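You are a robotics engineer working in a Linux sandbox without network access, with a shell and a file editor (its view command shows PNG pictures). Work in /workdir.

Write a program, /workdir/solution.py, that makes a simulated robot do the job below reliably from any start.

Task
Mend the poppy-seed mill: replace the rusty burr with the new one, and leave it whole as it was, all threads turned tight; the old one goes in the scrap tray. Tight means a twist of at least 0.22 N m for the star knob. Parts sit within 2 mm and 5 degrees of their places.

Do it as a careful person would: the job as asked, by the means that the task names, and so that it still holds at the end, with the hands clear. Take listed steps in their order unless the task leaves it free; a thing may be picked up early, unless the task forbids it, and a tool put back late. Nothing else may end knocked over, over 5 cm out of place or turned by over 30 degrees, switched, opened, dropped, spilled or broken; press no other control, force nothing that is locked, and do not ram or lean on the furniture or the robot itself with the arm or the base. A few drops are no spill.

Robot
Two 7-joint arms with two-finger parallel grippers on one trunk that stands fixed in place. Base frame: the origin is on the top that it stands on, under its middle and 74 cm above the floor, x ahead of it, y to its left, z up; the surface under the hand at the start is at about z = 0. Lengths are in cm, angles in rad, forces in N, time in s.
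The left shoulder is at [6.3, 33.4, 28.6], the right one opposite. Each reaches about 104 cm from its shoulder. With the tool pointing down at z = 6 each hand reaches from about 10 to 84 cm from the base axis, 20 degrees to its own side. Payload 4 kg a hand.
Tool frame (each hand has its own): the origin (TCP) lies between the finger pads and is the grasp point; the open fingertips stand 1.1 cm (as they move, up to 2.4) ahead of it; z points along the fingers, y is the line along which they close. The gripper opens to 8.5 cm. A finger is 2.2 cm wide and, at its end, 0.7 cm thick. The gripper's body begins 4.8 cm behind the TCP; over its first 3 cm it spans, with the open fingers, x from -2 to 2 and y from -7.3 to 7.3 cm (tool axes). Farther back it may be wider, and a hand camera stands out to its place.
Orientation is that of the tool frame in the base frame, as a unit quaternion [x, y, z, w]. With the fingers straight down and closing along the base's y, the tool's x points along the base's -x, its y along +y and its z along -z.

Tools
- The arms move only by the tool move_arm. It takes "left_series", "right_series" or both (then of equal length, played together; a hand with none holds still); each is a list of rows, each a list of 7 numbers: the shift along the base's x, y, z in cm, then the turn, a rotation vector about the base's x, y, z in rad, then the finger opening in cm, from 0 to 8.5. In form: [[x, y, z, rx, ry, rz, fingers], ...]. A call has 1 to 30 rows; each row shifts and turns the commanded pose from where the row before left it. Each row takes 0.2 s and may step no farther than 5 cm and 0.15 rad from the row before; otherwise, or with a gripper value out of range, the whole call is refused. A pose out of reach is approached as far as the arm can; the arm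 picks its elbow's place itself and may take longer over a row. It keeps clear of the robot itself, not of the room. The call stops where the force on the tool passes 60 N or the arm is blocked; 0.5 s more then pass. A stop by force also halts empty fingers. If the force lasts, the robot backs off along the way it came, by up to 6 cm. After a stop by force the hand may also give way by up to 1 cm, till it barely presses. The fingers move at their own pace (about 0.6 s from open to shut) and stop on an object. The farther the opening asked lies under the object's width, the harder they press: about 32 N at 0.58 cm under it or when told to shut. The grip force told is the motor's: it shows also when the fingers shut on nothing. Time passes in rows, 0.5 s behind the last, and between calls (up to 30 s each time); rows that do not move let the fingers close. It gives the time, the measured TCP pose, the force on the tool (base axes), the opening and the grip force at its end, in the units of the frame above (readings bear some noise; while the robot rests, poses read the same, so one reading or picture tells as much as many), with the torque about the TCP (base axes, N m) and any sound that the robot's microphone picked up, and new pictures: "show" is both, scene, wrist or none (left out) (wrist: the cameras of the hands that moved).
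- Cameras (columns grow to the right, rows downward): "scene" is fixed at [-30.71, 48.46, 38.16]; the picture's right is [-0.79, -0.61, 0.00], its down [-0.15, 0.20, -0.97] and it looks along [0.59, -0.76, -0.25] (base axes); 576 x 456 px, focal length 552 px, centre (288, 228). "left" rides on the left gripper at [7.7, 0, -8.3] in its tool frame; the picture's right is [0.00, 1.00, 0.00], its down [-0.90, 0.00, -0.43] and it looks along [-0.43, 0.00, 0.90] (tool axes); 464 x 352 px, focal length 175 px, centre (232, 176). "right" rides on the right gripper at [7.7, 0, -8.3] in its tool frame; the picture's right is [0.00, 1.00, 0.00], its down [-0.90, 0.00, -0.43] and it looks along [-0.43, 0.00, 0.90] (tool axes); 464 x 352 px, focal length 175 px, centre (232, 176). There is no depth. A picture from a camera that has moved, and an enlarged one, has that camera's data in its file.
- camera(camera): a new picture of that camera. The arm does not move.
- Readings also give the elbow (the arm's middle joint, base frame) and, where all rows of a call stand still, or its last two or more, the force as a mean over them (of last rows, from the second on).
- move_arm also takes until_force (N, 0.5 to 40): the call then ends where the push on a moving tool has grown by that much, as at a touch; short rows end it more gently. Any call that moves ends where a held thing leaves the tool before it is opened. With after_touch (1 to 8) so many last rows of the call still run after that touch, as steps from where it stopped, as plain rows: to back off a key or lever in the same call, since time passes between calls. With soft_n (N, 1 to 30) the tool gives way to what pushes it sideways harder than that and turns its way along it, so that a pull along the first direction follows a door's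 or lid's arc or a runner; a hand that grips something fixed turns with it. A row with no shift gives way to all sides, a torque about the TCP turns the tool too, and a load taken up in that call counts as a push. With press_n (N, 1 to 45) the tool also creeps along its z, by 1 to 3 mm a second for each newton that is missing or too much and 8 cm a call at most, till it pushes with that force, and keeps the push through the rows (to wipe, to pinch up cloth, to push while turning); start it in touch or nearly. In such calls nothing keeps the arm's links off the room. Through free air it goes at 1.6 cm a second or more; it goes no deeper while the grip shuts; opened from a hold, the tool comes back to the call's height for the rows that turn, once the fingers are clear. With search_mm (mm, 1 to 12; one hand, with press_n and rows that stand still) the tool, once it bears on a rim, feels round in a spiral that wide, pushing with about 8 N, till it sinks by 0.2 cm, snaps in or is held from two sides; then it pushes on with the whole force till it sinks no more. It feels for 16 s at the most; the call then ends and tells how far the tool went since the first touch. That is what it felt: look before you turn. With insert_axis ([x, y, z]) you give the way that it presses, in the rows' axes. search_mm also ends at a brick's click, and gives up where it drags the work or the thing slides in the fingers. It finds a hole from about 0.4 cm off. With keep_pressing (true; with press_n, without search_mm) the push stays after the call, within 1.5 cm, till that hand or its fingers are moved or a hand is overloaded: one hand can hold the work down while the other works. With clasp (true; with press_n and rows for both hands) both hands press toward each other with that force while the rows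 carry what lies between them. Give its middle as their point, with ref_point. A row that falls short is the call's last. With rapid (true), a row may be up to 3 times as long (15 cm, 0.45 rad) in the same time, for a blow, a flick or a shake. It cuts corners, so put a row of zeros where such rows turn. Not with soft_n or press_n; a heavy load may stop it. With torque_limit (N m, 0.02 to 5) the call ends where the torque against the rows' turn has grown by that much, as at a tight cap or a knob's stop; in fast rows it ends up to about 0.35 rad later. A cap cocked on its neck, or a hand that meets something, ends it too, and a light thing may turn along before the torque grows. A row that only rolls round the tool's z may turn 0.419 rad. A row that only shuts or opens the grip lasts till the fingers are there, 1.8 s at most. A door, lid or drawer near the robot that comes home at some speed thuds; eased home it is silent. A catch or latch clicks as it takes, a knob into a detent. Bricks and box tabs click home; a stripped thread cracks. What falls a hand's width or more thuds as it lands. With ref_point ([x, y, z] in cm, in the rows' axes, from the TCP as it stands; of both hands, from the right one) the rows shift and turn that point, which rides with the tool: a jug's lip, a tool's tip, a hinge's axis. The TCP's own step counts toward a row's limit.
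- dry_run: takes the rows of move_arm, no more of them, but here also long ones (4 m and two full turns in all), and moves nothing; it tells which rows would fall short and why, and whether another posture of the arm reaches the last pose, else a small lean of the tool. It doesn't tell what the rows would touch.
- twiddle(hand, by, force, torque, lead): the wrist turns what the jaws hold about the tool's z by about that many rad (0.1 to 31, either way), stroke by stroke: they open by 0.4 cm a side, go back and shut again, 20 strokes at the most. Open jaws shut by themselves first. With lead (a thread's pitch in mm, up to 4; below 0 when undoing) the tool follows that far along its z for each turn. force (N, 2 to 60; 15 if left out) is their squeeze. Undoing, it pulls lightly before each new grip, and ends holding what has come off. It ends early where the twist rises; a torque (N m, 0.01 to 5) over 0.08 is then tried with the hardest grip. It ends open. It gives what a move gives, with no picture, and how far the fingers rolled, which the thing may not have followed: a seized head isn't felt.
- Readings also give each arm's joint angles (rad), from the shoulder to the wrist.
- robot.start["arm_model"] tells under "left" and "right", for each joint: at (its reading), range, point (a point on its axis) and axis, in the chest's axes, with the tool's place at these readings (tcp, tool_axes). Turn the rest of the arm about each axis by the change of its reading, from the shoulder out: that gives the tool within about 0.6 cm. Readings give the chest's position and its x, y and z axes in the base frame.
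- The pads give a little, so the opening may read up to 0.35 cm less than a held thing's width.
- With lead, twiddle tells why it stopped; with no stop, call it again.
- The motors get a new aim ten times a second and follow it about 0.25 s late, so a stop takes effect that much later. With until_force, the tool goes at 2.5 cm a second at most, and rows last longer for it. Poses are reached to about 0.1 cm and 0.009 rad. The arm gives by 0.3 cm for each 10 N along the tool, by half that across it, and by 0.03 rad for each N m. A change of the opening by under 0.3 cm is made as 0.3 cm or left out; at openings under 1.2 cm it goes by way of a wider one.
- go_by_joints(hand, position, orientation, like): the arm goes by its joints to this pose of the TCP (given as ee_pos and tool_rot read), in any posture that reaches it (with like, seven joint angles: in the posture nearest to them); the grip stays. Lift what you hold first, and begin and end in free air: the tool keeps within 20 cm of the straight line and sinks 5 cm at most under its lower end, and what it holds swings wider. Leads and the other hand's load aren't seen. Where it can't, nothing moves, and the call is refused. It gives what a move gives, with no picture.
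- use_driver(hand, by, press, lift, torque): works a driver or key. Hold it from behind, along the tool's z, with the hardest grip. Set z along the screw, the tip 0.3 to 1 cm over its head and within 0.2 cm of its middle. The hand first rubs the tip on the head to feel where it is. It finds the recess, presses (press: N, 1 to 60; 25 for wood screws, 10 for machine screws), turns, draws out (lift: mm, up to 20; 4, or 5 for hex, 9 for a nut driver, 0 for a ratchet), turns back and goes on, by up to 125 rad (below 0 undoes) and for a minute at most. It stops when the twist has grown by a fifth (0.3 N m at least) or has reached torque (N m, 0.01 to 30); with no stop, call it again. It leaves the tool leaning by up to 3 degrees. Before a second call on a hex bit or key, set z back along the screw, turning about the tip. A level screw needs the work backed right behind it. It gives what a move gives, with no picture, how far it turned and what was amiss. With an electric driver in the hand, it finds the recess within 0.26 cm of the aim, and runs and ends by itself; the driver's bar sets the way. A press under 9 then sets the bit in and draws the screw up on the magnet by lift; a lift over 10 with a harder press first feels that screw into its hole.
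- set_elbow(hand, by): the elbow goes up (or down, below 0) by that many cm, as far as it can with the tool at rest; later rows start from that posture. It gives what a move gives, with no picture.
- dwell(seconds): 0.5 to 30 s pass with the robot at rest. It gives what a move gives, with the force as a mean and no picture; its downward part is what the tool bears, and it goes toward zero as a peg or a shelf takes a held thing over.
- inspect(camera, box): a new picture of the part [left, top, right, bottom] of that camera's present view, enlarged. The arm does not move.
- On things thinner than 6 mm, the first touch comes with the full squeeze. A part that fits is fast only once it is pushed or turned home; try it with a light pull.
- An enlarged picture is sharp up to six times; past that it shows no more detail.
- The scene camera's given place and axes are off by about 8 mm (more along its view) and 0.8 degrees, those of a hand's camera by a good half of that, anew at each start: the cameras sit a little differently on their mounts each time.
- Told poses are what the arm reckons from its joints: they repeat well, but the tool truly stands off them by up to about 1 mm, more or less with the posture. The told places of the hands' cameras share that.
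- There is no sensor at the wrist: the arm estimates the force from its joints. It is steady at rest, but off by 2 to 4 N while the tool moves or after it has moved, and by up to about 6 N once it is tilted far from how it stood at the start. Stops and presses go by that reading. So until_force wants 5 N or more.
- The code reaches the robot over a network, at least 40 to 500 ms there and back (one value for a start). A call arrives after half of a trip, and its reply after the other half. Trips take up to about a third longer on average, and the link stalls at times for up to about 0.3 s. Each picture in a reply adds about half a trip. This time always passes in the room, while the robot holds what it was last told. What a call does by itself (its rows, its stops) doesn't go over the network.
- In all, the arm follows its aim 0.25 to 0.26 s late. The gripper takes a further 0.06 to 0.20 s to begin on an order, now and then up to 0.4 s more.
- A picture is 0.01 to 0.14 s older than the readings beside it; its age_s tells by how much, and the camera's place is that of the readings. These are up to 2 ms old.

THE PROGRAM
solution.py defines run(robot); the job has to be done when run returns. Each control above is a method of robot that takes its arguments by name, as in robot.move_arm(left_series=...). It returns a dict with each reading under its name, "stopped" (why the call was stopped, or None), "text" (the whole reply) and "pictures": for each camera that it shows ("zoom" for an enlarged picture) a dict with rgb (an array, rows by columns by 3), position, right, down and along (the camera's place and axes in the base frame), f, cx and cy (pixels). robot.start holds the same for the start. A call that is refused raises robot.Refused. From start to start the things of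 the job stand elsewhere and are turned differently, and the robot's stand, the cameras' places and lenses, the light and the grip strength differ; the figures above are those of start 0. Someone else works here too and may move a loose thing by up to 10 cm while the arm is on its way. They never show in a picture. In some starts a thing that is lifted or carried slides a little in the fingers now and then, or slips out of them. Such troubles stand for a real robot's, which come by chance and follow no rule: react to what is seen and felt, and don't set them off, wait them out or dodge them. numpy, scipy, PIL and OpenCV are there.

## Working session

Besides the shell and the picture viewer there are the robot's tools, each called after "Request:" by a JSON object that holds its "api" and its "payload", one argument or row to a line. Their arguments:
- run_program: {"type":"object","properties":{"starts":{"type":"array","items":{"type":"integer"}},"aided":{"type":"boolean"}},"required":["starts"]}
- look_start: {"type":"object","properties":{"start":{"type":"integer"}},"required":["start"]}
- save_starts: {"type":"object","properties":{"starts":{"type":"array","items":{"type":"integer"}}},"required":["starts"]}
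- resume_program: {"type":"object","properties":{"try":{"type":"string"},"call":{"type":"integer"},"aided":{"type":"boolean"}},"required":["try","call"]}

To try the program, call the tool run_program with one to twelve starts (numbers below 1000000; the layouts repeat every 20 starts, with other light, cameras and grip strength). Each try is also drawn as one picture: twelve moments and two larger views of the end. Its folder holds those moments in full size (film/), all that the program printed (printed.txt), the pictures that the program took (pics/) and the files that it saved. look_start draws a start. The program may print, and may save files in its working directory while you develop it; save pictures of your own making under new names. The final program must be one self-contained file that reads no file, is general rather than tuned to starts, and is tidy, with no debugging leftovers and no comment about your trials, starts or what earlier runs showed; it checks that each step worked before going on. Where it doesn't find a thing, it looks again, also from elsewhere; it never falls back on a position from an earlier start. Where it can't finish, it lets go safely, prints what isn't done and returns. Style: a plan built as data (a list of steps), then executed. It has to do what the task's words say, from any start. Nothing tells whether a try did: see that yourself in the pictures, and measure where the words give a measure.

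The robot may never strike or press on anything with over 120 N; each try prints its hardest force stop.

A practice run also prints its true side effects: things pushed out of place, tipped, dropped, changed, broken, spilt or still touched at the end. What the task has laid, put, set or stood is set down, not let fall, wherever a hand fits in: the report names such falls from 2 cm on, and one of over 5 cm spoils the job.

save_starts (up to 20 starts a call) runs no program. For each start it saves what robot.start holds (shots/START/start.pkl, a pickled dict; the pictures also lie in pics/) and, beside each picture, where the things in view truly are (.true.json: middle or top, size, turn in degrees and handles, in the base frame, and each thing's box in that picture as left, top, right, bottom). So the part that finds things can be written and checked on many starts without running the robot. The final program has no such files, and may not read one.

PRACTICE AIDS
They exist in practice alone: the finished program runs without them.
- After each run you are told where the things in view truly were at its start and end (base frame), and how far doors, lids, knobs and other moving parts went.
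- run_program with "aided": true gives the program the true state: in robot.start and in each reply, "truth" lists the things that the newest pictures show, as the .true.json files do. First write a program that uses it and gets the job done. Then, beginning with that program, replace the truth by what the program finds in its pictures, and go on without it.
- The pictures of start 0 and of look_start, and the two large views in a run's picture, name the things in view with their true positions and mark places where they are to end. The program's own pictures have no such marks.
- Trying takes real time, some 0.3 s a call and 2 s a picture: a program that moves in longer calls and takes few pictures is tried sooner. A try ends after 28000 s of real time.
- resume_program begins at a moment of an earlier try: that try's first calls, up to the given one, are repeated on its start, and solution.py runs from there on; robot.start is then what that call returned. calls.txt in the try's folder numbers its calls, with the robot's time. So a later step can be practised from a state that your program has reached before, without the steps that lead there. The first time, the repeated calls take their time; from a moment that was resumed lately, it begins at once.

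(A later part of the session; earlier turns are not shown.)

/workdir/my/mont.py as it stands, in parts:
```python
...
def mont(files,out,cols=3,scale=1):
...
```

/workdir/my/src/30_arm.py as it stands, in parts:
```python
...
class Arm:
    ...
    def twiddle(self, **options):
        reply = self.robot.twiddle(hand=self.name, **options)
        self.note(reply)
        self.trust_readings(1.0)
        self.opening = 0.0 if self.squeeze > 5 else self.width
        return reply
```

Request:
{"api": "run_program", "payload": {
  "starts": [1,2,4,5,6,7],
  "aided": true
}}

```text
start 1: the program ran to its end; ended at 348 s after 101 calls; force stops 0; side effects: none; picture: runs/013_start1/film.png
truly, at the start (base frame, cm): poppy-seed mill base middle [27.3, -9.5, 8.9], turned -125.0 degrees; new burr middle [11.3, -15.8, 1.4], turned 104.0 degrees; hopper with crank middle [27.3, -12.1, 13.0], turned -90.0 degrees; brass collar middle [27.3, -9.5, 16.4], turned -125.0 degrees; star knob middle [27.3, -9.5, 18.2], turned -125.0 degrees; rusty burr middle [27.2, -9.5, 8.6], turned -125.0 degrees; scrap top [31.8, 12.4, 0.4], turned -52.0 degrees; leaflet middle [52.7, -38.6, 13.3], turned -84.0 degrees; scrap tray middle [31.8, 12.4, 1.1], turned -52.0 degrees
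truly, at the end (base frame, cm): poppy-seed mill base middle [27.3, -9.5, 8.9], turned -125.0 degrees; new burr middle [11.3, -15.8, 1.4], turned 104.0 degrees; hopper with crank middle [16.4, 4.8, 4.8], turned 15.0 degrees; brass collar middle [23.0, -25.2, 0.6], turned 175.0 degrees; star knob middle [42.2, -3.0, 1.3], turned -151.0 degrees; rusty burr middle [31.8, 12.3, 1.8], turned -20.0 degrees; scrap top [31.7, 12.3, 0.4], turned -52.0 degrees; scrap tray middle [31.7, 12.3, 1.1], turned -52.0 degrees; yellow airlock cap middle [30.5, 31.0, 0.7], turned -90.0 degrees; red airlock cap middle [37.5, 31.0, 0.7], turned -90.0 degrees; blue airlock cap middle [23.5, 31.0, 0.7], turned -90.0 degrees; red bung middle [30.5, 38.0, 1.3], turned -90.0 degrees; blue bung middle [37.5, 38.0, 1.3], turned -90.0 degrees; yellow bung middle [23.5, 38.0, 1.3], turned -90.0 degrees; leaflet middle [52.7, -38.6, 13.3], turned -84.0 degrees
.7 15.0
  #76 311.1 move l  -> [14.0, 4.11, 14.31] F[1.7, -3.4, -2.9] Tz0.03 w1.89/45 q[1.4, 0.2, 0.2, 2.2, -0.1, 0.7, -1.5]  
INHAND over table hopper with crank [-0.03 -0.    0.01] tilt 1 w 1.89
  #79 313.4 move l  -> [14.0, 4.18, 8.12] F[1.4, -2.0, -2.6] Tz0.0 w1.89/45 q[1.4, 0.4, 0.1, 2.3, -0.1, 0.5, -1.4]  
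  #80 315.6 move l {'until_force': 6} -> [13.95, 4.11, 7.5] F[0.7, -1.1, -1.6] Tz0.05 w1.89/45 q[1.4, 0.4, 0.1, 2.3, -0.1, 0.4, -1.4] stopped in row 7 (left hand): the force on the tool changed by as much as was asked; the commanded pose now li 
put at 0.09
  #81 316.6 move l  -> [13.95, 4.1, 7.5] F[1.1, -1.5, 0.7] Tz0.03 w3.89/0 q[1.4, 0.4, 0.1, 2.3, -0.1, 0.4, -1.4]  
  #82 318.2 move l  -> [14.01, 4.15, 14.52] F[0.6, -0.6, -1.6] Tz-0.19 w3.89/0 q[1.4, 0.2, 0.2, 2.2, -0.1, 0.7, -1.5]  
route left 3.01 15.0
  #84 324.5 move l  -> [26.7, -9.63, 23.99] F[5.0, -1.4, -1.0] Tz0.28 w7.77/0 q[1.7, 0.5, 0.2, 1.6, 0.6, 1.2, -2.0]  
  #87 327.4 move l  -> [26.75, -9.55, 10.17] F[2.4, 0.0, -0.4] Tz0.15 w7.77/0 q[1.7, 0.8, 0.2, 1.7, 0.7, 0.9, -2.3]  
  #88 328.2 move l  -> [26.77, -9.58, 9.19] F[3.3, -1.4, -1.6] Tz0.3 w7.77/0 q[1.7, 0.8, 0.3, 1.7, 0.7, 0.9, -2.3]  
  #90 330.1 move l  -> [26.76, -9.6, 9.19] F[3.4, -1.3, -1.8] Tz0.3 w5.56/44 q[1.7, 0.8, 0.3, 1.7, 0.7, 0.9, -2.3]  
INHAND gripped rusty burr [0.04 0.02 0.  ] tilt 0 w 5.56
  #92 335.8 move l  -> [26.78, -9.64, 23.98] F[2.9, -2.1, -6.1] Tz0.22 w5.56/45 q[1.7, 0.5, 0.2, 1.6, 0.6, 1.2, -2.0]  
INHAND lifted rusty burr [ 0.04 -0.03 -0.01] tilt 0 w 5.56
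route left 0.55 120.0
  #94 341.2 move l  -> [32.04, 12.01, 8.28] F[0.2, -2.7, -0.9] Tz-0.09 w5.56/44 q[1.1, 0.9, 0.6, 1.6, -0.2, 1.4, -2.6]  
INHAND over table rusty burr [-0.21 -0.02  0.3 ] tilt 3 w 5.56
  #97 343.1 move l  -> [32.01, 11.92, 3.45] F[0.8, -0.5, 0.2] Tz0.09 w5.56/45 q[1.1, 1.0, 0.5, 1.6, -0.2, 1.3, -2.6]  
  #98 345.2 move l {'until_force': 6} -> [32.03, 11.93, 2.79] F[0.4, -1.5, 0.4] Tz0.12 w5.56/45 q[1.1, 1.0, 0.5, 1.6, -0.2, 1.3, -2.6] stopped in row 7 (left hand): the force on the tool changed by as much as was asked; the commanded pose now li 
put at 0.01
  #99 346.2 move l  -> [32.04, 11.96, 2.81] F[0.6, -0.6, 3.7] Tz0.12 w6.76/0 q[1.1, 1.0, 0.5, 1.6, -0.2, 1.3, -2.6]  
  #100 347.8 move l  -> [31.99, 11.94, 9.83] F[-0.4, -0.9, -0.2] Tz-0.11 w6.8/0 q[1.1, 0.9, 0.6, 1.6, -0.2, 1.4, -2.6]  





























































[('over table', 'rusty ', [-0.2, -0.0, 0.3]), ('TROUBLE', 'new burr', 'no hand')]

start 2: the program ran to its end; ended at 287 s after 60 calls; force stops 0; side effects: none; picture: runs/013_start2/film.png
truly, at the start (base frame, cm): poppy-seed mill base middle [16.4, -9.9, 8.9], turned -75.0 degrees; new burr middle [36.6, -8.4, 1.4], turned 106.0 degrees; hopper with crank middle [18.4, -11.6, 13.0], turned -40.0 degrees; brass collar middle [16.4, -9.9, 16.4], turned -75.0 degrees; star knob middle [16.4, -9.9, 18.2], turned -75.0 degrees; rusty burr middle [16.4, -9.9, 8.6], turned -75.0 degrees; scrap top [29.6, 14.0, 0.4], turned -115.0 degrees; leaflet middle [55.4, -21.2, 13.3], turned -90.0 degrees; scrap tray middle [29.6, 14.0, 1.1], turned -115.0 degrees
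truly, at the end (base frame, cm): poppy-seed mill base middle [16.4, -9.9, 8.9], turned -75.0 degrees; new burr middle [36.6, -8.4, 1.4], turned 106.0 degrees; hopper with crank middle [18.4, -11.6, 13.0], turned -40.0 degrees; brass collar middle [12.1, -29.2, 1.2], turned 34.0 degrees; star knob middle [26.5, -29.5, 1.3], turned 142.0 degrees; rusty burr middle [16.3, -9.9, 8.6], turned -75.0 degrees; scrap top [29.6, 14.0, 0.4], turned -115.0 degrees
e': 6} -> [24.06, -24.04, 3.23] F[-0.1, -0.1, -0.4] Tz0.04 w3.44/39 q[1.2, 1.0, -0.1, 1.2, 0.1, 0.9, 0.8] stopped in row 10 (left hand): the force on the tool changed by as much as was asked; the commanded pose now l 
put at -0.08
  #41 267.2 move l  -> [24.03, -23.96, 3.22] F[-0.4, -0.5, -1.1] Tz0.11 w5.36/0 q[1.2, 1.0, -0.1, 1.2, 0.1, 0.9, 0.8]  
  #42 268.8 move l  -> [24.08, -23.95, 10.31] F[0.4, 0.4, -0.9] Tz-0.06 w5.36/0 q[1.2, 0.9, -0.1, 1.2, 0.1, 1.1, 0.8]  
route left 0.47 -120.0
  #44 272.7 move l  -> [16.37, -9.89, 24.03] F[1.0, 0.1, 0.2] Tz-0.01 w4.68/0 q[1.2, 0.4, -0.1, 1.6, 0.1, 1.2, 0.7]  
  #47 274.2 move l  -> [16.4, -9.9, 19.24] F[0.0, -1.3, -1.8] Tz0.1 w4.68/0 q[1.2, 0.4, -0.1, 1.7, 0.1, 1.0, 0.7]  
  #48 275.0 move l  -> [16.34, -9.87, 18.29] F[0.7, -1.1, -1.8] Tz0.18 w4.68/0 q[1.2, 0.4, -0.1, 1.7, 0.1, 1.0, 0.7]  
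  #49 275.8 move l  -> [16.43, -9.98, 18.35] F[0.7, -1.1, -1.2] Tz0.15 w4.68/0 q[1.2, 0.4, -0.1, 1.7, 0.1, 1.0, 0.7]  
  #51 276.8 move l  -> [16.39, -9.93, 18.32] F[-1.3, 1.4, -1.1] Tz0.22 w2.56/39 q[1.2, 0.4, -0.1, 1.7, 0.1, 1.0, 0.7]  
INHAND gripped brass collar [ 0.06 -0.05  0.02] tilt 0 w 2.56
  #53 279.4 move l  -> [16.41, -10.0, 24.01] F[-1.2, 0.4, -1.9] Tz0.14 w2.56/40 q[1.2, 0.4, -0.2, 1.6, 0.1, 1.2, 0.7]  
INHAND lifted brass collar [ 0.09 -0.04  0.01] tilt 0 w 2.56
route left 1.83 -15.0
  #55 281.7 move l  -> [16.35, -12.37, 35.99] F[0.1, 0.0, -1.6] Tz0.13 w0.0/30 q[1.3, 0.4, -0.1, 1.2, 0.0, 1.5, 0.5] stopped in row 7 (left hand): the held thing left the tool; the commanded pose is now the measured one {'heard': 'thud, thud'}
stopped stopped in row 7 (left hand): the held thing left the tool; the commanded pose is now the measured one
  #56 284.2 dwel r {'seconds': 2} -> [31.91, -45.09, 40.02] F[0.7, 0.9, -0.7] Tz-0.04 w8.53/0 q[0.6, -0.2, 0.9, 1.6, 0.1, 1.6, 0.8]  
  #57 285.6 move l  -> [16.35, -12.38, 35.98] F[0.2, 0.5, -1.5] Tz0.16 w8.48/0 q[1.3, 0.4, -0.1, 1.2, 0.0, 1.5, 0.5]  
  #58 286.4 move l  -> [16.35, -12.38, 35.98] F[0.3, 0.6, -1.5] Tz0.16 w8.48/0 q[1.3, 0.4, -0.1, 1.2, 0.0, 1.5, 0.5]  
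LOST brass collar {'name': 'brass collar', 'centre': [12.1, -29.2, 1.2], 'size': [2.6, 2.5, 1.2], 'yaw': 34.0, 'tilt': 90, 'foot_top_z': [-0.4, 2.9]}





























































[('gripped', 'star k', [0.0, 0.0, 0.3]), ('lifted', 'star k', [0.1, 0.1, 0.3]), ('over table', 'star k', [0.1, -0.1, 0.4]), ('LOST', 'brass collar', [12.1, -29.2, 1.2], 90), ('TROUBLE', 'brass collar', 'lost')]

start 4: the program ran to its end; ended at 356 s after 101 calls; force stops 0; side effects: none; picture: runs/013_start4/film.png
truly, at the start (base frame, cm): poppy-seed mill base middle [31.8, -5.7, 8.9], turned -93.0 degrees; new burr middle [28.9, -20.2, 1.4], turned -7.0 degrees; hopper with crank middle [33.2, -7.9, 13.0], turned -58.0 degrees; brass collar middle [31.8, -5.7, 16.4], turned -93.0 degrees; star knob middle [31.8, -5.7, 18.2], turned -93.0 degrees; rusty burr middle [31.8, -5.7, 8.6], turned -93.0 degrees; scrap top [25.8, 13.8, 0.4], turned -71.0 degrees; leaflet middle [60.3, -33.1, 13.3], turned -103.0 degrees
truly, at the end (base frame, cm): poppy-seed mill base middle [31.8, -5.7, 8.9], turned -92.0 degrees; new burr middle [28.9, -20.2, 1.4], turned -7.0 degrees; hopper with crank middle [48.3, 6.9, 4.8], turned -60.0 degrees; brass collar middle [17.0, -12.0, 0.6], turned -78.0 degrees; rusty burr middle [25.7, 13.9, 1.8], turned -18.0 degrees; scrap top [25.8, 13.8, 0.4], turned -71.0 degrees; scrap tray middle [25.8, 13.8, 1.1], turned -71.0 degrees; blue airlock cap middle [23.5, 31.0, 0.7], turned -90.0 degrees; yellow airlock cap middle [30.5, 31.0, 0.7], turned -90.0 degrees; red airlock cap middle [37.5, 31.0, 0.7], turned -90.0 degrees; yellow bung middle [23.5, 38.0, 1.3], turned -90.0 degrees; red bung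 middle [30.5, 38.0, 1.3], turned -90.0 degrees; blue bung middle [37.5, 38.0, 1.3], turned -90.0 degrees; leaflet middle [60.3, -33.1, 13.3], turned -103.0 degrees
0.01 w1.87/38 q[0.9, 0.6, 0.6, 1.7, -0.4, 1.0, 0.9]  
INHAND over table hopper with crank [ 0.08 -0.01  0.03] tilt 1 w 1.87
  #78 318.7 move l  -> [46.99, 9.14, 8.17] F[-0.6, -1.2, -4.8] Tz-0.05 w1.87/38 q[0.9, 0.7, 0.6, 1.7, -0.5, 0.8, 0.9]  
  #79 320.9 move l {'until_force': 6} -> [47.0, 9.11, 7.43] F[-0.8, -0.5, -1.8] Tz0.06 w1.87/38 q[0.9, 0.7, 0.6, 1.7, -0.5, 0.8, 1.0] stopped in row 8 (left hand): the force on the tool changed by as much as was asked; the commanded pose now li 
put at -0.0
  #80 321.8 move l  -> [47.01, 9.1, 7.44] F[-0.6, -1.0, 0.2] Tz0.18 w3.89/0 q[0.9, 0.7, 0.6, 1.7, -0.5, 0.8, 1.0]  
  #81 323.4 move l  -> [46.98, 9.05, 14.43] F[0.1, -1.3, -2.0] Tz0.06 w3.89/0 q[0.9, 0.6, 0.6, 1.7, -0.4, 1.0, 0.9]  
route left 3.73 0.0
  #83 332.0 move l  -> [31.4, -5.68, 24.06] F[1.2, 0.6, 0.6] Tz0.09 w7.75/0 q[2.2, 0.5, 1.1, 1.9, 0.3, 0.7, -1.5]  
  #86 335.6 move l  -> [31.44, -5.73, 10.26] F[0.0, 1.3, 1.1] Tz0.11 w7.75/0 q[2.0, 0.8, 0.8, 2.1, 0.6, 0.4, -1.9]  
  #87 336.4 move l  -> [31.47, -5.71, 9.18] F[0.8, 0.1, 1.7] Tz0.19 w7.75/0 q[1.9, 0.8, 0.7, 2.1, 0.6, 0.4, -2.0]  
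  #88 337.2 move l  -> [31.37, -5.72, 9.19] F[0.5, -0.1, 0.6] Tz0.17 w7.75/0 q[1.9, 0.8, 0.7, 2.1, 0.6, 0.4, -2.0]  
  #90 339.0 move l  -> [31.34, -5.72, 9.25] F[0.5, 0.1, -0.6] Tz0.11 w5.59/38 q[1.9, 0.8, 0.7, 2.1, 0.6, 0.4, -2.0]  
INHAND gripped rusty burr [ 0.01 -0.02  0.05] tilt 0 w 5.59
  #92 344.7 move l  -> [31.33, -5.74, 24.05] F[0.2, 0.2, -4.7] Tz0.02 w5.59/38 q[2.0, 0.4, 0.7, 1.9, 0.6, 0.8, -1.7]  
INHAND lifted rusty burr [-0.06 -0.04 -0.  ] tilt 0 w 5.59
route left 0.57 75.0
  #94 349.2 move l  -> [25.57, 13.39, 8.34] F[-2.4, 0.4, -5.3] Tz-0.12 w5.59/37 q[1.7, 0.9, 0.8, 2.0, -0.1, 1.0, -2.3]  
INHAND over table rusty burr [-0.01  0.01  0.02] tilt 0 w 5.59
  #97 351.4 move l  -> [25.6, 13.37, 3.24] F[-0.3, 0.4, -4.2] Tz0.06 w5.59/38 q[1.7, 1.0, 0.7, 2.0, -0.1, 0.9, -2.3]  
  #98 353.4 move l {'until_force': 6} -> [25.61, 13.46, 2.61] F[-0.7, 0.9, -4.9] Tz-0.07 w5.59/37 q[1.7, 1.0, 0.7, 2.0, -0.1, 0.9, -2.3] stopped in row 7 (left hand): the force on the tool changed by as much as was asked; the commanded pose now li 
put at 0.17
  #99 354.4 move l  -> [25.61, 13.46, 2.62] F[-0.7, 1.0, -1.6] Tz-0.08 w6.84/0 q[1.7, 1.0, 0.7, 2.0, -0.1, 0.9, -2.3]  
  #100 356.0 move l  -> [25.6, 13.44, 9.6] F[0.2, 0.1, -4.4] Tz-0.01 w6.84/0 q[1.7, 0.8, 0.8, 2.0, -0.0, 1.0, -2.3]  





























































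[('TROUBLE', 'new burr', 'no route')]

start 5: the program ran to its end; ended at 387 s after 105 calls; force stops 0; side effects: none; picture: runs/013_start5/film.png
truly, at the start (base frame, cm): poppy-seed mill base middle [39.0, 9.7, 8.9], turned -113.0 degrees; new burr middle [11.7, 2.9, 1.4], turned -82.0 degrees; hopper with crank middle [39.6, 7.1, 13.0], turned -78.0 degrees; brass collar middle [39.0, 9.7, 16.4], turned -113.0 degrees; star knob middle [39.0, 9.7, 18.2], turned -113.0 degrees; rusty burr middle [39.0, 9.7, 8.6], turned -113.0 degrees; scrap top [19.5, 14.3, 0.4], turned -96.0 degrees; leaflet middle [53.0, -33.0, 13.3], turned -105.0 degrees; red airlock cap middle [32.5, 36.0, 0.7], turned -90.0 degrees; blue bung middle [32.5, 43.0, 1.3], turned -90.0 degrees; yellow airlock cap middle [25.5, 36.0, 0.7], turned -90.0 degrees; red bung middle [25.5, 43.0, 1.3], turned -90.0 degrees; blue airlock cap middle [18.5, 36.0, 0.7], turned -90.0 degrees
truly, at the end (base frame, cm): poppy-seed mill base middle [39.0, 9.7, 8.9], turned -113.0 degrees; new burr middle [11.7, 2.9, 1.4], turned -82.0 degrees; hopper with crank middle [34.8, -12.3, 4.8], turned -150.0 degrees; brass collar middle [48.1, 23.0, 0.6], turned -38.0 degrees; star knob middle [27.9, -1.9, 1.3], turned 75.0 degrees; rusty burr middle [19.3, 14.4, 1.8], turned -67.0 degrees; scrap top [19.3, 14.3, 0.4], turned -96.0 degrees; scrap tray middle [19.3, 14.3, 1.1], turned -96.0 degrees; blue airlock cap middle [18.5, 36.0, 0.7], turned -90.0 degrees; yellow airlock cap middle [25.5, 36.0, 0.7], turned -90.0 degrees; red airlock cap middle [32.5, 36.0, 0.7], turned -90.0 degrees; yellow bung middle [18.5, 43.0, 1.3], turned -90.0 degrees; red bung middle [25.5,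 43.0, 1.3], turned -90.0 degrees; blue bung middle [32.5, 43.0, 1.3], turned -90.0 degrees; leaflet middle [53.0, -33.0, 13.3], turned -105.0 degrees
, 0.3, 1.5, -0.3, 0.9, 1.9] stopped in row 9 (left hand): the force on the tool changed by as much as was asked; the commanded pose now li 
put at -0.09
  #81 342.5 move l  -> [37.07, -11.0, 7.39] F[0.5, 0.9, 0.5] Tz-0.01 w3.89/0 q[1.1, 0.8, 0.3, 1.5, -0.3, 0.9, 1.9]  
  #82 344.3 move l  -> [37.03, -11.01, 14.43] F[-0.4, -0.3, -0.1] Tz0.07 w3.89/0 q[1.1, 0.7, 0.3, 1.4, -0.2, 1.1, 1.8]  
route left 3.17 30.0
  #84 355.6 move l  -> [38.28, 7.05, 36.01] F[0.0, -0.1, -1.1] Tz-0.18 w7.77/0 q[1.5, 0.0, 0.4, 1.8, 0.7, 1.1, -1.5]  
  #85 357.8 move l  -> [38.47, 9.51, 23.99] F[2.0, -1.8, 0.8] Tz0.16 w7.77/0 q[1.5, 0.3, 0.4, 2.0, 0.7, 1.0, -2.0]  
  #88 361.5 move l  -> [38.5, 9.49, 10.21] F[0.3, 1.1, -0.3] Tz-0.1 w7.77/0 q[1.5, 0.7, 0.5, 2.1, 0.8, 0.6, -2.3]  
  #89 362.5 move l  -> [38.51, 9.47, 9.18] F[0.8, 0.9, 0.5] Tz0.03 w7.77/0 q[1.5, 0.7, 0.5, 2.1, 0.8, 0.6, -2.4]  
  #90 363.6 move l  -> [38.54, 9.44, 9.19] F[1.3, 0.8, 0.5] Tz0.03 w7.77/0 q[1.5, 0.7, 0.5, 2.1, 0.8, 0.6, -2.4]  
  #91 364.6 move l  -> [38.62, 9.54, 9.17] F[1.2, 0.4, 0.5] Tz-0.02 w7.77/0 q[1.5, 0.7, 0.5, 2.1, 0.8, 0.6, -2.4]  
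  #92 365.5 move l  -> [38.59, 9.53, 9.29] F[1.2, -0.3, -0.1] Tz0.08 w7.77/0 q[1.5, 0.7, 0.5, 2.1, 0.8, 0.6, -2.4]  
  #94 367.8 move l  -> [38.59, 9.52, 9.29] F[1.4, -0.3, 0.2] Tz0.08 w5.56/35 q[1.5, 0.7, 0.5, 2.1, 0.8, 0.6, -2.4]  
INHAND gripped rusty burr [-0.03  0.04  0.07] tilt 0 w 5.56
  #96 374.1 move l  -> [38.62, 9.47, 24.07] F[1.0, -1.5, -4.9] Tz0.01 w5.56/35 q[1.5, 0.3, 0.4, 2.0, 0.7, 1.0, -2.0]  
INHAND lifted rusty burr [-0.01 -0.01  0.06] tilt 0 w 5.56
route left 0.44 75.0
  #98 378.4 move l  -> [19.38, 13.96, 8.36] F[1.1, -0.4, -3.6] Tz0.02 w5.56/34 q[1.6, 0.7, 0.4, 2.0, 0.1, 1.0, -2.7]  
INHAND over table rusty burr [-0.    0.01  0.06] tilt 0 w 5.56
  #101 381.3 move l  -> [19.35, 13.83, 3.23] F[2.5, -0.3, -3.8] Tz0.19 w5.56/35 q[1.6, 0.9, 0.4, 2.0, 0.1, 0.9, -2.7]  
  #102 383.6 move l {'until_force': 6} -> [19.36, 13.88, 2.64] F[2.0, -0.2, -4.2] Tz0.17 w5.56/35 q[1.6, 0.9, 0.4, 2.0, 0.1, 0.9, -2.7] stopped in row 7 (left hand): the force on the tool changed by as much as was asked; the commanded pose now li 
put at 0.18
  #103 384.8 move l  -> [19.39, 13.92, 2.65] F[2.9, 0.2, -0.6] Tz0.16 w6.72/0 q[1.6, 0.9, 0.4, 2.0, 0.1, 0.9, -2.7]  
  #104 386.6 move l  -> [19.32, 13.86, 9.65] F[2.2, -1.0, -2.0] Tz0.25 w6.8/0 q[1.7, 0.7, 0.4, 2.0, 0.1, 1.1, -2.6]  





























































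[('TROUBLE', 'new burr', 'no route')]

start 6: the program ran to its end; ended at 722 s after 218 calls; force stops 0; side effects: none; picture: runs/013_start6/film.png
truly, at the start (base frame, cm): poppy-seed mill base middle [20.7, -1.2, 8.9], turned -86.0 degrees; new burr middle [29.6, -17.1, 1.4], turned -82.0 degrees; hopper with crank middle [22.3, -3.3, 13.0], turned -51.0 degrees; brass collar middle [20.7, -1.2, 16.4], turned -86.0 degrees; star knob middle [20.7, -1.2, 18.2], turned -86.0 degrees; rusty burr middle [20.7, -1.2, 8.6], turned -86.0 degrees; scrap top [18.5, 22.4, 0.4], turned -101.0 degrees; leaflet middle [52.0, -27.0, 13.3], turned -102.0 degrees
truly, at the end (base frame, cm): poppy-seed mill base middle [20.7, -1.2, 8.9], turned -86.0 degrees; new burr middle [20.6, -1.2, 8.6], turned -143.0 degrees; hopper with crank middle [22.3, -3.3, 13.0], turned -51.0 degrees; brass collar middle [20.7, -1.2, 16.4], turned 170.0 degrees; star knob middle [20.7, -1.2, 18.2], turned -30.0 degrees; rusty burr middle [18.5, 22.4, 1.8], turned -42.0 degrees; scrap top [18.5, 22.4, 0.4], turned -101.0 degrees; blue bung middle [32.5, 48.0, 1.3], turned -90.0 degrees; red bung middle [25.5, 48.0, 1.3], turned -90.0 degrees; red airlock cap middle [32.5, 41.0, 0.7], turned -90.0 degrees; yellow airlock cap middle [25.5, 41.0, 0.7], turned -90.0 degrees; yellow bung middle [18.5, 48.0, 1.3], turned -90.0 degrees; leaflet middle [52.0, -27.0, 13.3], turned -102.0 degrees; blue airlock cap middle [18.5, 41.0, 0.7], turned -90.0 degrees
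] Tz0.07 w3.41/36 q[0.3, 0.5, -1.2, 1.9, 0.6, 1.1, 0.7]  
INHAND pulled star knob [-0.03  0.    0.13] tilt 0 w 3.41
  #208 537.1 move l  -> [20.69, -1.21, 20.68] F[-1.5, 0.0, 4.9] Tz0.06 w3.41/37 q[0.3, 0.5, -1.2, 1.9, 0.6, 1.1, 0.7]  
  #209 600.5 twid l {'by': 31, 'lead': 1.25, 'force': 20, 'torque': 0.3} -> [20.69, -1.22, 20.54] F[0.5, -0.1, 0.1] Tz0.04 w4.99/0 q[0.3, 0.8, -1.6, 1.9, 0.8, 1.4, 3.0]  {'fingers rolled': 15.184, 'strokes': 6}
81, 1.602, -0.047, 1.587, 1.044]
right_elbow: [4.5, -29.91, 70.51]
chest position: [0.0, -0.01, 28.59]
chest axes: [[1.0, 0.0, 0.0], [0.0, 1.0, 0.0], [0.0, 0.0, 1.0]]
fingers rolled: 15.184
strokes: 6
{'name': 'star knob', 'centre': [20.7, -1.2, 18.6], 'size': [3.4, 3.4, 2.5], 'yaw': 48.0, 'tilt': 0, 'foot_top_z': [17.4, 19.9]} -86.0 -51.0
  #211 660.8 twid l {'by': 31, 'lead': 1.25, 'force': 20, 'torque': 0.3} -> [20.65, -1.27, 20.29] F[2.2, -1.3, -1.7] Tz0.0 w4.99/0 q[0.3, 0.8, -1.5, 1.9, 0.8, 1.3, 3.1]  {'fingers rolled': 12.566, 'strokes': 5}
08, 1.602, -0.047, 1.585, 1.044]
right_elbow: [4.5, -29.91, 70.51]
chest position: [0.0, -0.01, 28.59]
chest axes: [[1.0, 0.0, 0.0], [0.0, 1.0, 0.0], [0.0, 0.0, 1.0]]
fingers rolled: 12.566
strokes: 5
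{'name': 'star knob', 'centre': [20.7, -1.2, 18.4], 'size': [3.4, 3.4, 2.5], 'yaw': 51.0, 'tilt': 0, 'foot_top_z': [17.1, 19.6]} -86.0 -51.0
  #213 713.5 twid l {'by': 31, 'lead': 1.25, 'force': 20, 'torque': 0.3} -> [20.7, -1.22, 20.27] F[1.0, -1.4, -0.3] Tz-0.08 w4.87/0 q[0.6, 0.4, -0.8, 1.9, 0.3, 1.0, 0.9] the twist at the wrist rose to the torque asked for {'fingers rolled': 7.4, 'strokes': 5}
, 70.51]
chest position: [0.0, -0.01, 28.59]
chest axes: [[1.0, 0.0, 0.0], [0.0, 1.0, 0.0], [0.0, 0.0, 1.0]]
fingers rolled: 7.4
strokes: 5
stopped: the twist at the wrist rose to the torque asked for
{'name': 'star knob', 'centre': [20.7, -1.2, 18.2], 'size': [3.4, 3.4, 2.5], 'yaw': -30.0, 'tilt': 0, 'foot_top_z': [17.0, 19.5]} -86.0 -51.0
  #215 715.0 move l  -> [20.7, -1.2, 20.24] F[0.9, -1.4, -0.4] Tz-0.07 w5.47/0 q[0.6, 0.4, -0.8, 1.9, 0.3, 1.0, 0.9]  
  #216 716.1 move l  -> [20.62, -1.18, 26.26] F[0.2, -1.3, -0.2] Tz0.03 w5.47/0 q[0.5, 0.3, -0.8, 1.8, 0.2, 1.2, 0.9]  
route left 0.11 -30.0
  #218 721.8 move l  -> [32.0, 45.09, 39.99] F[-0.7, -1.9, -0.9] Tz-0.01 w5.47/0 q[-0.3, -0.1, 0.1, 1.6, 0.0, 1.6, 1.0]  





























































[('over table', 'hopper', [-0.0, 0.0, 0.3]), ('TIGHT', 'the twist at the wrist rose to the torque asked for')]

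start 7: the program ran to its end; ended at 426 s after 144 calls; force stops 0; side effects: none; picture: runs/013_start7/film.png
truly, at the start (base frame, cm): poppy-seed mill base middle [31.7, -2.3, 8.9], turned -77.0 degrees; new burr middle [29.5, -20.5, 1.4], turned 101.0 degrees; hopper with crank middle [33.6, -4.1, 13.0], turned -42.0 degrees; brass collar middle [31.7, -2.3, 16.4], turned -77.0 degrees; star knob middle [31.7, -2.3, 18.2], turned -77.0 degrees; rusty burr middle [31.7, -2.3, 8.6], turned -77.0 degrees; scrap top [18.0, 15.6, 0.4], turned -112.0 degrees; leaflet middle [59.9, -28.0, 13.3], turned -94.0 degrees
truly, at the end (base frame, cm): poppy-seed mill base middle [31.7, -2.3, 8.9], turned -77.0 degrees; new burr middle [31.7, -2.3, 8.6], turned 101.0 degrees; hopper with crank middle [14.8, -13.8, 4.8], turned -45.0 degrees; brass collar middle [42.1, 10.1, 0.6], turned -77.0 degrees; star knob middle [15.9, 0.9, 1.3], turned -50.0 degrees; rusty burr middle [18.0, 15.6, 1.8], turned -63.0 degrees; scrap top [18.0, 15.6, 0.4], turned -112.0 degrees; scrap tray middle [18.0, 15.6, 1.1], turned -112.0 degrees; yellow bung middle [23.5, 43.0, 1.3], turned -90.0 degrees; leaflet middle [59.9, -28.0, 13.3], turned -94.0 degrees; blue airlock cap middle [23.5, 36.0, 0.7], turned -90.0 degrees
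, 1.8, -2.3]  
INHAND over mill new burr [-0.06 -0.05  0.02] tilt 0 w 5.57
  #128 402.6 move r  -> [31.67, -1.98, 20.65] F[0.6, -2.1, -2.7] Tz-0.06 w5.57/38 q[-1.7, -0.9, -2.3, 1.3, -0.1, 1.7, -2.3]  
  #129 403.4 move r  -> [31.78, -1.89, 20.65] F[0.7, -0.8, -3.6] Tz-0.1 w5.57/38 q[-1.7, -0.9, -2.3, 1.2, -0.1, 1.7, -2.3]  
  #130 404.2 move r  -> [31.66, -1.91, 20.67] F[0.3, -1.3, -3.5] Tz-0.11 w5.57/38 q[-1.7, -0.9, -2.3, 1.3, -0.1, 1.7, -2.3]  
INHAND at tip new burr [-0.02 -0.05 -0.03] tilt 0 w 5.57
  #132 407.5 move r {'until_force': 6} -> [31.7, -1.96, 18.67] F[2.7, -0.9, -1.4] Tz-0.3 w5.57/37 q[-1.7, -0.9, -2.3, 1.3, -0.1, 1.7, -2.3]  
  #133 412.1 move r {'until_force': 10} -> [31.65, -1.92, 10.91] F[0.8, 0.5, -2.6] Tz-0.08 w5.57/38 q[-1.7, -1.0, -2.4, 1.3, -0.2, 1.5, -2.3]  
  #134 415.3 move r {'until_force': 6} -> [31.69, -1.98, 9.97] F[2.5, -0.7, -2.3] Tz-0.13 w5.57/37 q[-1.7, -1.0, -2.4, 1.3, -0.2, 1.5, -2.3] stopped in row 13 (right hand): the force on the tool changed by as much as was asked; the commanded pose now  
DOWN at 7.541953719253636
INHAND down new burr [-0.08 -0.02 -0.08] tilt 0 w 5.57
  #136 416.5 move r  -> [31.64, -1.9, 10.21] F[1.1, 0.0, -3.5] Tz-0.16 w5.57/38 q[-1.7, -1.0, -2.4, 1.3, -0.2, 1.5, -2.3]  
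  #137 418.5 move r  -> [31.88, -1.98, 10.28] F[0.1, 0.6, -3.2] Tz-0.11 w5.57/38 q[-1.9, -1.1, -2.3, 1.2, -0.4, 1.8, -2.6]  
  #138 420.4 move r {'until_force': 5} -> [31.85, -2.04, 9.85] F[0.8, 1.0, -3.7] Tz-0.13 w5.57/38 q[-1.9, -1.1, -2.3, 1.2, -0.4, 1.8, -2.6] stopped in row 6 (right hand): the force on the tool changed by as much as was asked; the commanded pose now l 
HEX -35 7.42 [31.7, -2.3, 8.9] 173.0 1
  #140 421.7 move r {'press_n': 6, 'insert_axis': [0, 0, -1]} -> [31.9, -2.0, 9.6] F[-3.4, -2.5, 3.3] Tz0.1 w5.57/38 q[-1.9, -1.1, -2.3, 1.2, -0.4, 1.7, -2.6]  
HEX -30 7.17 [31.7, -2.3, 8.6] 178.0 0
  #142 423.3 move r  -> [31.89, -2.01, 9.61] F[-1.0, 0.9, -0.4] Tz0.2 w7.62/0 q[-1.9, -1.1, -2.3, 1.2, -0.4, 1.7, -2.6]  
  #143 425.9 move r  -> [31.92, -1.87, 23.79] F[-0.4, 0.6, -0.3] Tz-0.11 w7.62/0 q[-1.9, -0.9, -2.3, 1.1, -0.3, 2.0, -2.5]  
FITTED {'name': 'new burr', 'centre': [31.7, -2.3, 8.6], 'size': [5.6, 5.5, 2.8], 'yaw': 101.0, 'tilt': 0, 'foot_top_z': [7.2, 10.0]} {'name': 'poppy-seed mill base', 'centre': [31.7, -2.3, 8.9], 'size': [15.0, 15.0, 17.8], 'yaw': -77.0, 'tilt': 0, 'foot_top_z': [0.0, 17.8]}





























































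[('TROUBLE', 'hopper with crank', 'no route')]
```

```bash
cd /workdir
sed -n '/INHAND over mill new/,/#209/p' runs/013_start6/printed.txt | cut -c1-190 | sed 's/q\[[^]]*\]//; s/stopped in row/row/' | grep -v '^route' | head -90
```

```text
INHAND over mill new burr [-0.07  0.07  0.04] tilt 0 w 5.57
  #123 398.4 move l  -> [21.0, -1.11, 20.68] F[-0.1, -2.1, -3.1] Tz-0.05 w5.57/36   
  #124 399.4 move l  -> [21.03, -1.08, 20.66] F[-0.3, -1.6, -3.2] Tz-0.11 w5.57/36   
  #125 400.4 move l  -> [21.02, -1.08, 20.66] F[-0.2, -1.4, -2.9] Tz-0.1 w5.57/36   
  #126 401.8 move l  -> [21.08, -1.07, 20.7] F[0.6, -1.5, -4.1] Tz-0.17 w5.57/37   
INHAND at tip new burr [-0.09 -0.02  0.08] tilt 0 w 5.57
  #128 405.6 move l {'until_force': 6} -> [21.09, -1.06, 18.74] F[1.7, -0.3, -6.4] Tz-0.02 w5.57/36   
  #129 410.4 move l {'until_force': 10} -> [21.08, -1.11, 10.89] F[-1.1, -2.2, -4.9] Tz-0.15 w5.57/36   
  #130 414.3 move l {'until_force': 6} -> [21.05, -1.1, 9.69] F[0.3, -2.2, -2.3] Tz-0.12 w5.57/37  row 15 (left hand): the force on the tool 
DOWN at 7.240220871341567
INHAND down new burr [-0.04  0.03  0.12] tilt 0 w 5.57
  #132 415.9 move l  -> [21.13, -1.15, 9.72] F[0.0, -3.4, -0.6] Tz-0.24 w7.61/0   
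  #133 418.7 move l  -> [21.1, -1.14, 24.01] F[-0.6, -2.5, -1.5] Tz-0.34 w7.61/0   
FITTED {'name': 'new burr', 'centre': [20.6, -1.2, 8.6], 'size': [5.6, 5.5, 2.8], 'yaw': -143.0, 'tilt': 0, 'foot_top_z': [7.2, 10.0]} {'name': 'poppy-seed mill base', 'centre': [20.7, -1.2,
  #135 425.0 move l  -> [36.58, 19.57, 14.37] F[0.5, 0.3, -1.3] Tz0.04 w4.01/0   
  #138 427.4 move l  -> [36.56, 19.52, 8.36] F[-0.3, -1.1, 0.2] Tz-0.03 w4.01/0   
  #139 428.4 move l  -> [36.56, 19.59, 7.4] F[0.6, -1.6, -0.9] Tz-0.03 w4.01/0   
  #140 429.4 move l  -> [36.56, 19.59, 7.4] F[0.6, -1.5, -0.8] Tz-0.03 w4.01/0   
  #141 430.4 move l  -> [36.63, 19.51, 7.4] F[-0.4, -1.3, -0.8] Tz-0.01 w4.01/0   
  #143 432.1 move l  -> [36.65, 19.53, 7.41] F[0.0, -1.1, -0.4] Tz0.02 w1.87/37   
INHAND gripped hopper with crank [-0.03  0.07  0.01] tilt 0 w 1.87
  #145 435.7 move l  -> [36.63, 19.53, 14.33] F[0.3, -1.8, -3.2] Tz-0.04 w1.87/37   
INHAND lifted hopper with crank [-0.01  0.05 -0.07] tilt 0 w 1.87
  #147 441.4 move l  -> [20.68, -1.11, 26.68] F[-0.2, -2.1, -3.8] Tz0.04 w1.87/36   
INHAND over mill hopper with crank [-0.09 -0.01  0.08] tilt 0 w 1.87
  #150 443.6 move l  -> [20.76, -1.2, 23.87] F[1.1, -2.9, -3.9] Tz0.11 w1.87/37   
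  #151 444.6 move l  -> [20.75, -1.19, 23.82] F[0.9, -1.9, -4.2] Tz0.14 w1.87/37   
  #152 445.6 move l  -> [20.76, -1.3, 23.85] F[0.0, -1.1, -4.7] Tz0.14 w1.87/36   
INHAND at tip hopper with crank [-0.03 -0.   -0.05] tilt 0 w 1.87
  #154 449.4 move l {'until_force': 6} -> [20.77, -1.32, 21.88] F[1.2, -1.1, -3.9] Tz0.19 w1.87/37   
  #155 452.8 move l {'until_force': 10} -> [20.73, -1.25, 17.0] F[-1.2, -0.1, -4.9] Tz-0.08 w1.87/37   
  #156 457.1 move l {'until_force': 6} -> [20.73, -1.34, 15.62] F[-1.2, -0.8, -2.8] Tz-0.03 w1.87/37  row 18 (left hand): the force on the to
DOWN at 8.140406746504702
INHAND down hopper with crank [-0.1   0.03  0.02] tilt 0 w 1.87
  #158 458.9 move l  -> [20.73, -1.34, 15.62] F[-1.5, -1.0, 0.0] Tz-0.02 w3.89/0   
  #159 460.9 move l  -> [20.75, -1.32, 24.03] F[-1.2, -0.5, 0.1] Tz0.1 w3.89/0   
FITTED {'name': 'hopper with crank', 'centre': [22.3, -3.3, 13.0], 'size': [13.8, 8.4, 9.6], 'yaw': -51.0, 'tilt': 0, 'foot_top_z': [8.2, 17.8]} {'name': 'poppy-seed mill base', 'centre': [2
  #161 469.4 move l  -> [7.79, -11.04, 8.49] F[0.5, -1.2, 0.2] Tz-0.13 w4.68/0   
  #164 471.8 move l  -> [7.82, -11.09, 3.45] F[1.2, -1.7, 0.2] Tz0.02 w4.68/0   
  #165 472.8 move l  -> [7.82, -11.07, 2.48] F[0.0, -1.2, -1.6] Tz0.06 w4.68/0   
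  #167 474.5 move l  -> [7.79, -11.07, 2.49] F[-0.2, -1.1, -1.7] Tz-0.01 w2.59/37   
INHAND gripped brass collar [-0.07  0.   -0.01] tilt 0 w 2.59
  #169 477.7 move l  -> [7.84, -11.05, 8.5] F[-0.7, -0.9, -1.7] Tz-0.1 w2.59/37   
INHAND lifted brass collar [-0.04  0.05 -0.  ] tilt 0 w 2.59
  #171 481.9 move l  -> [20.73, -1.13, 24.01] F[1.7, -0.9, -1.1] Tz0.07 w2.59/37   
INHAND over mill brass collar [-0.01  0.04 -0.09] tilt 0 w 2.59
  #174 484.4 move l  -> [20.68, -1.17, 20.6] F[0.5, -2.1, -1.1] Tz0.1 w2.59/36   
INHAND at tip brass collar [-0.06  0.    0.  ] tilt 0 w 2.59
  #176 488.2 move l {'until_force': 6} -> [20.71, -1.22, 18.65] F[0.9, -1.6, 0.3] Tz0.03 w2.59/37   
  #177 490.6 move l {'until_force': 6} -> [20.71, -1.25, 18.3] F[2.0, -0.7, 1.7] Tz0.13 w2.59/37  row 8 (left hand): the force on the tool cha
DOWN at 15.890103795048658
INHAND down brass collar [-0.04  0.03  0.  ] tilt 0 w 2.59
  #179 492.2 move l  -> [20.71, -1.26, 18.29] F[2.1, -0.5, 1.3] Tz0.14 w4.56/0   
  #180 493.8 move l  -> [20.71, -1.18, 24.04] F[0.1, -1.3, -0.5] Tz0.07 w4.56/0   
FITTED {'name': 'brass collar', 'centre': [20.7, -1.2, 16.4], 'size': [2.6, 2.5, 1.2], 'yaw': 170.0, 'tilt': 0, 'foot_top_z': [15.8, 17.0]} {'name': 'poppy-seed mill base', 'centre': [20.7, 
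  #182 505.0 move l  -> [35.18, 6.06, 17.04] F[0.2, -0.4, -0.8] Tz0.08 w5.47/0   
  #183 506.4 move l  -> [35.12, 6.0, 8.9] F[0.5, -2.5, 0.1] Tz-0.01 w5.47/0   
  #186 508.7 move l  -> [35.16, 6.03, 3.99] F[0.1, -1.6, -0.4] Tz0.14 w5.47/0   
  #187 509.6 move l  -> [35.19, 6.06, 2.93] F[0.1, -0.8, -0.5] Tz0.1 w5.47/0   
  #188 510.6 move l  -> [35.12, 5.96, 2.96] F[0.0, -0.3, 0.0] Tz0.13 w5.47/0   
  #190 512.9 move l  -> [35.12, 5.98, 2.96] F[-0.1, -0.3, -0.1] Tz0.13 w3.41/37   
INHAND gripped star knob [-0.06  0.05  0.01] tilt 0 w 3.41
  #192 516.0 move l  -> [35.12, 6.01, 9.01] F[-0.6, -3.3, -1.3] Tz-0.1 w3.41/36   
INHAND lifted star knob [-0.02 -0.01  0.06] tilt 0 w 3.41
  #194 520.1 move l  -> [20.68, -1.23, 25.88] F[-0.5, 0.3, 0.0] Tz0.01 w3.41/36   
INHAND over mill star knob [ 0.03 -0.02  0.03] tilt 0 w 3.41
  #197 522.7 move l  -> [20.66, -1.19, 21.08] F[0.7, -2.2, -0.7] Tz0.05 w3.41/36   
INHAND at tip star knob [-0.06 -0.03  0.03] tilt 0 w 3.41
  #199 525.5 move l {'until_force': 5} -> [20.67, -1.23, 20.73] F[0.4, -3.4, -0.3] Tz0.18 w3.41/37  row 8 (left hand): the force on the tool 
knob at 17.80004201352122
  #200 527.9 move l {'press_n': 6} -> [20.67, -1.22, 20.71] F[-0.2, 0.9, 7.1] Tz0.11 w3.41/36   
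INHAND screw star knob [ 0.02 -0.04  0.06] tilt 0 w 3.41
knob at 17.78007537173376 [20.7, -1.2, 19.0]
  #202 530.7 move l {'press_n': 6} -> [20.68, -1.21, 20.69] F[1.9, -0.1, 4.6] Tz0.11 w3.41/36   
INHAND screw star knob [-0.02 -0.03  0.04] tilt 0 w 3.41
knob at 17.760223776371642 [20.7, -1.2, 19.0]
  #204 533.5 move l {'press_n': 6} -> [20.69, -1.21, 20.68] F[-1.6, -0.3, 5.5] Tz0.07 w3.41/37   
INHAND screw star knob [-0.03  0.    0.13] tilt 0 w 3.41
knob at 17.75023273206876 [20.7, -1.2, 18.9]
  #206 535.3 move l  -> [20.69, -1.21, 20.68] F[-1.4, -2.1, -2.7] Tz0.07 w3.41/36   
INHAND pulled star knob [-0.03  0.    0.13] tilt 0 w 3.41
  #208 537.1 move l  -> [20.69, -1.21, 20.68] F[-1.5, 0.0, 4.9] Tz0.06 w3.41/37   
  #209 600.5 twid l {'by': 31, 'lead': 1.25, 'force': 20, 'torque': 0.3} -> [20.69, -1.22, 20.54] F[0.5, -0.1, 0.1] Tz0.04 w4.99/0   {'fingers rolled': 1
```

View /workdir/runs/013_start6/film.png

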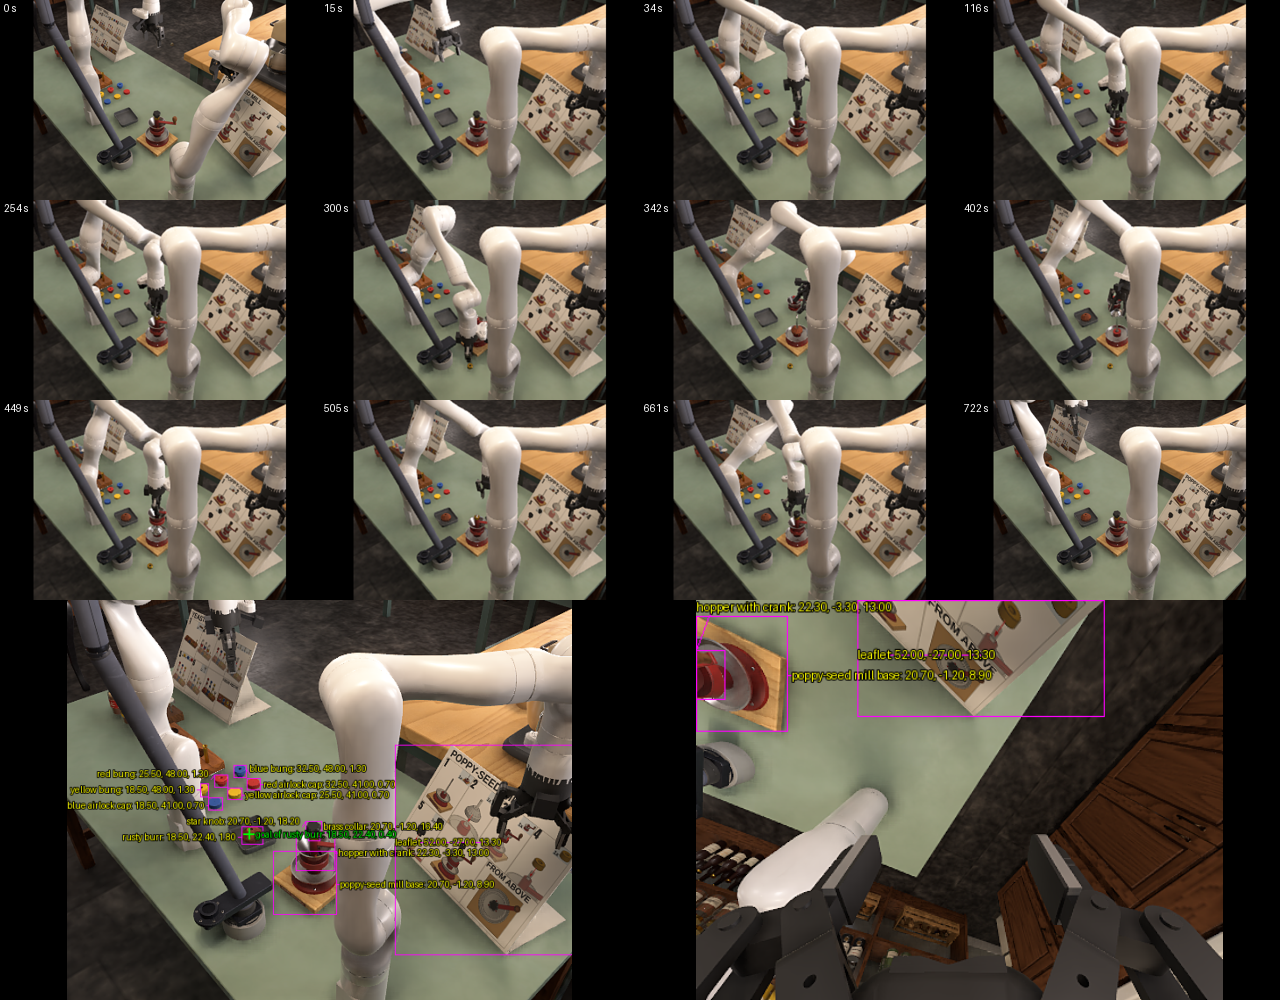

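```bash
cd /workdir; cat > my/data.py <<'E'
import pickle,glob,os,numpy as np
from PIL import Image
def load(run):
    m=pickle.load(open(run+'/meta.pkl','rb'))
    fs=sorted((f for f in glob.glob(run+'/pics/*.png') if not os.path.basename(f).startswith('000_')),key=lambda f:int(os.path.basename(f).split('_')[0]))
    assert len(m)==len(fs),(run,len(m),len(fs))
    for x,f in zip(m,fs): x['file']=f; x['run']=run
    return m
def rgb(x): return np.array(Image.open(x['file']).convert('RGB'))
def pic(x): return dict(x['c'],rgb=rgb(x))
RUNS=['runs/011_start0','runs/011_start3']+['runs/013_start%d'%k for k in(1,2,4,5,6,7)]
E
python3 - <<'E'
import sys; sys.path.insert(0,'my')
from data import *; from mont import mont
fs=[]
for r in RUNS[2:]:
    m=load(r); s=[x['file'] for x in m if x['tag']=='survey']; fs+=[s[0],s[4]]
mont(fs,'/tmp/a.png',4,1)
st=pickle.load(open('shots/0/start.pkl','rb'))
for h in('left','right'):
    a=st['arm_model'][h]; print(np.round(a['range'],2).tolist()); print(np.round(a['point'],1).tolist(),a['tcp'])
print(load(RUNS[2])[1]['c'])
E
```

```text
[[-3.05, 3.05], [-2.2, 2.2], [-3.05, 3.05], [0.03, 2.53], [-3.05, 3.05], [-2.04, 2.04], [-3.05, 3.05]]
[[6.0, 33.0, -12.8], [6.4, 33.4, 0.0], [14.7, 27.2, 18.3], [22.2, 20.1, 36.6], [37.8, 6.7, 40.2], [46.0, 0.2, 42.0], [46.0, 0.2, 25.2]] [45.97, 0.18, 11.02]
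[[-3.05, 3.05], [-2.2, 2.2], [-3.05, 3.05], [0.03, 2.53], [-3.05, 3.05], [-2.04, 2.04], [-3.05, 3.05]]
[[6.0, -33.0, -12.8], [6.0, -33.5, 0.0], [12.1, -33.7, 20.2], [18.5, -32.8, 40.2], [35.2, -45.3, 40.6], [43.5, -51.9, 40.9], [43.5, -51.9, 24.1]] [43.47, -51.9, 9.94]
{'position': array([23.94, 15.73, 47.97]), 'right': array([-1.e+00,  1.e-04, -3.e-04]), 'down': array([0.    , 0.9835, 0.1812]), 'along': array([ 3.000e-04,  1.812e-01, -9.835e-01]), 'f': 349.9, 'cx': 384.0, 'cy': 312.0, 'age_s': 0.053}
```

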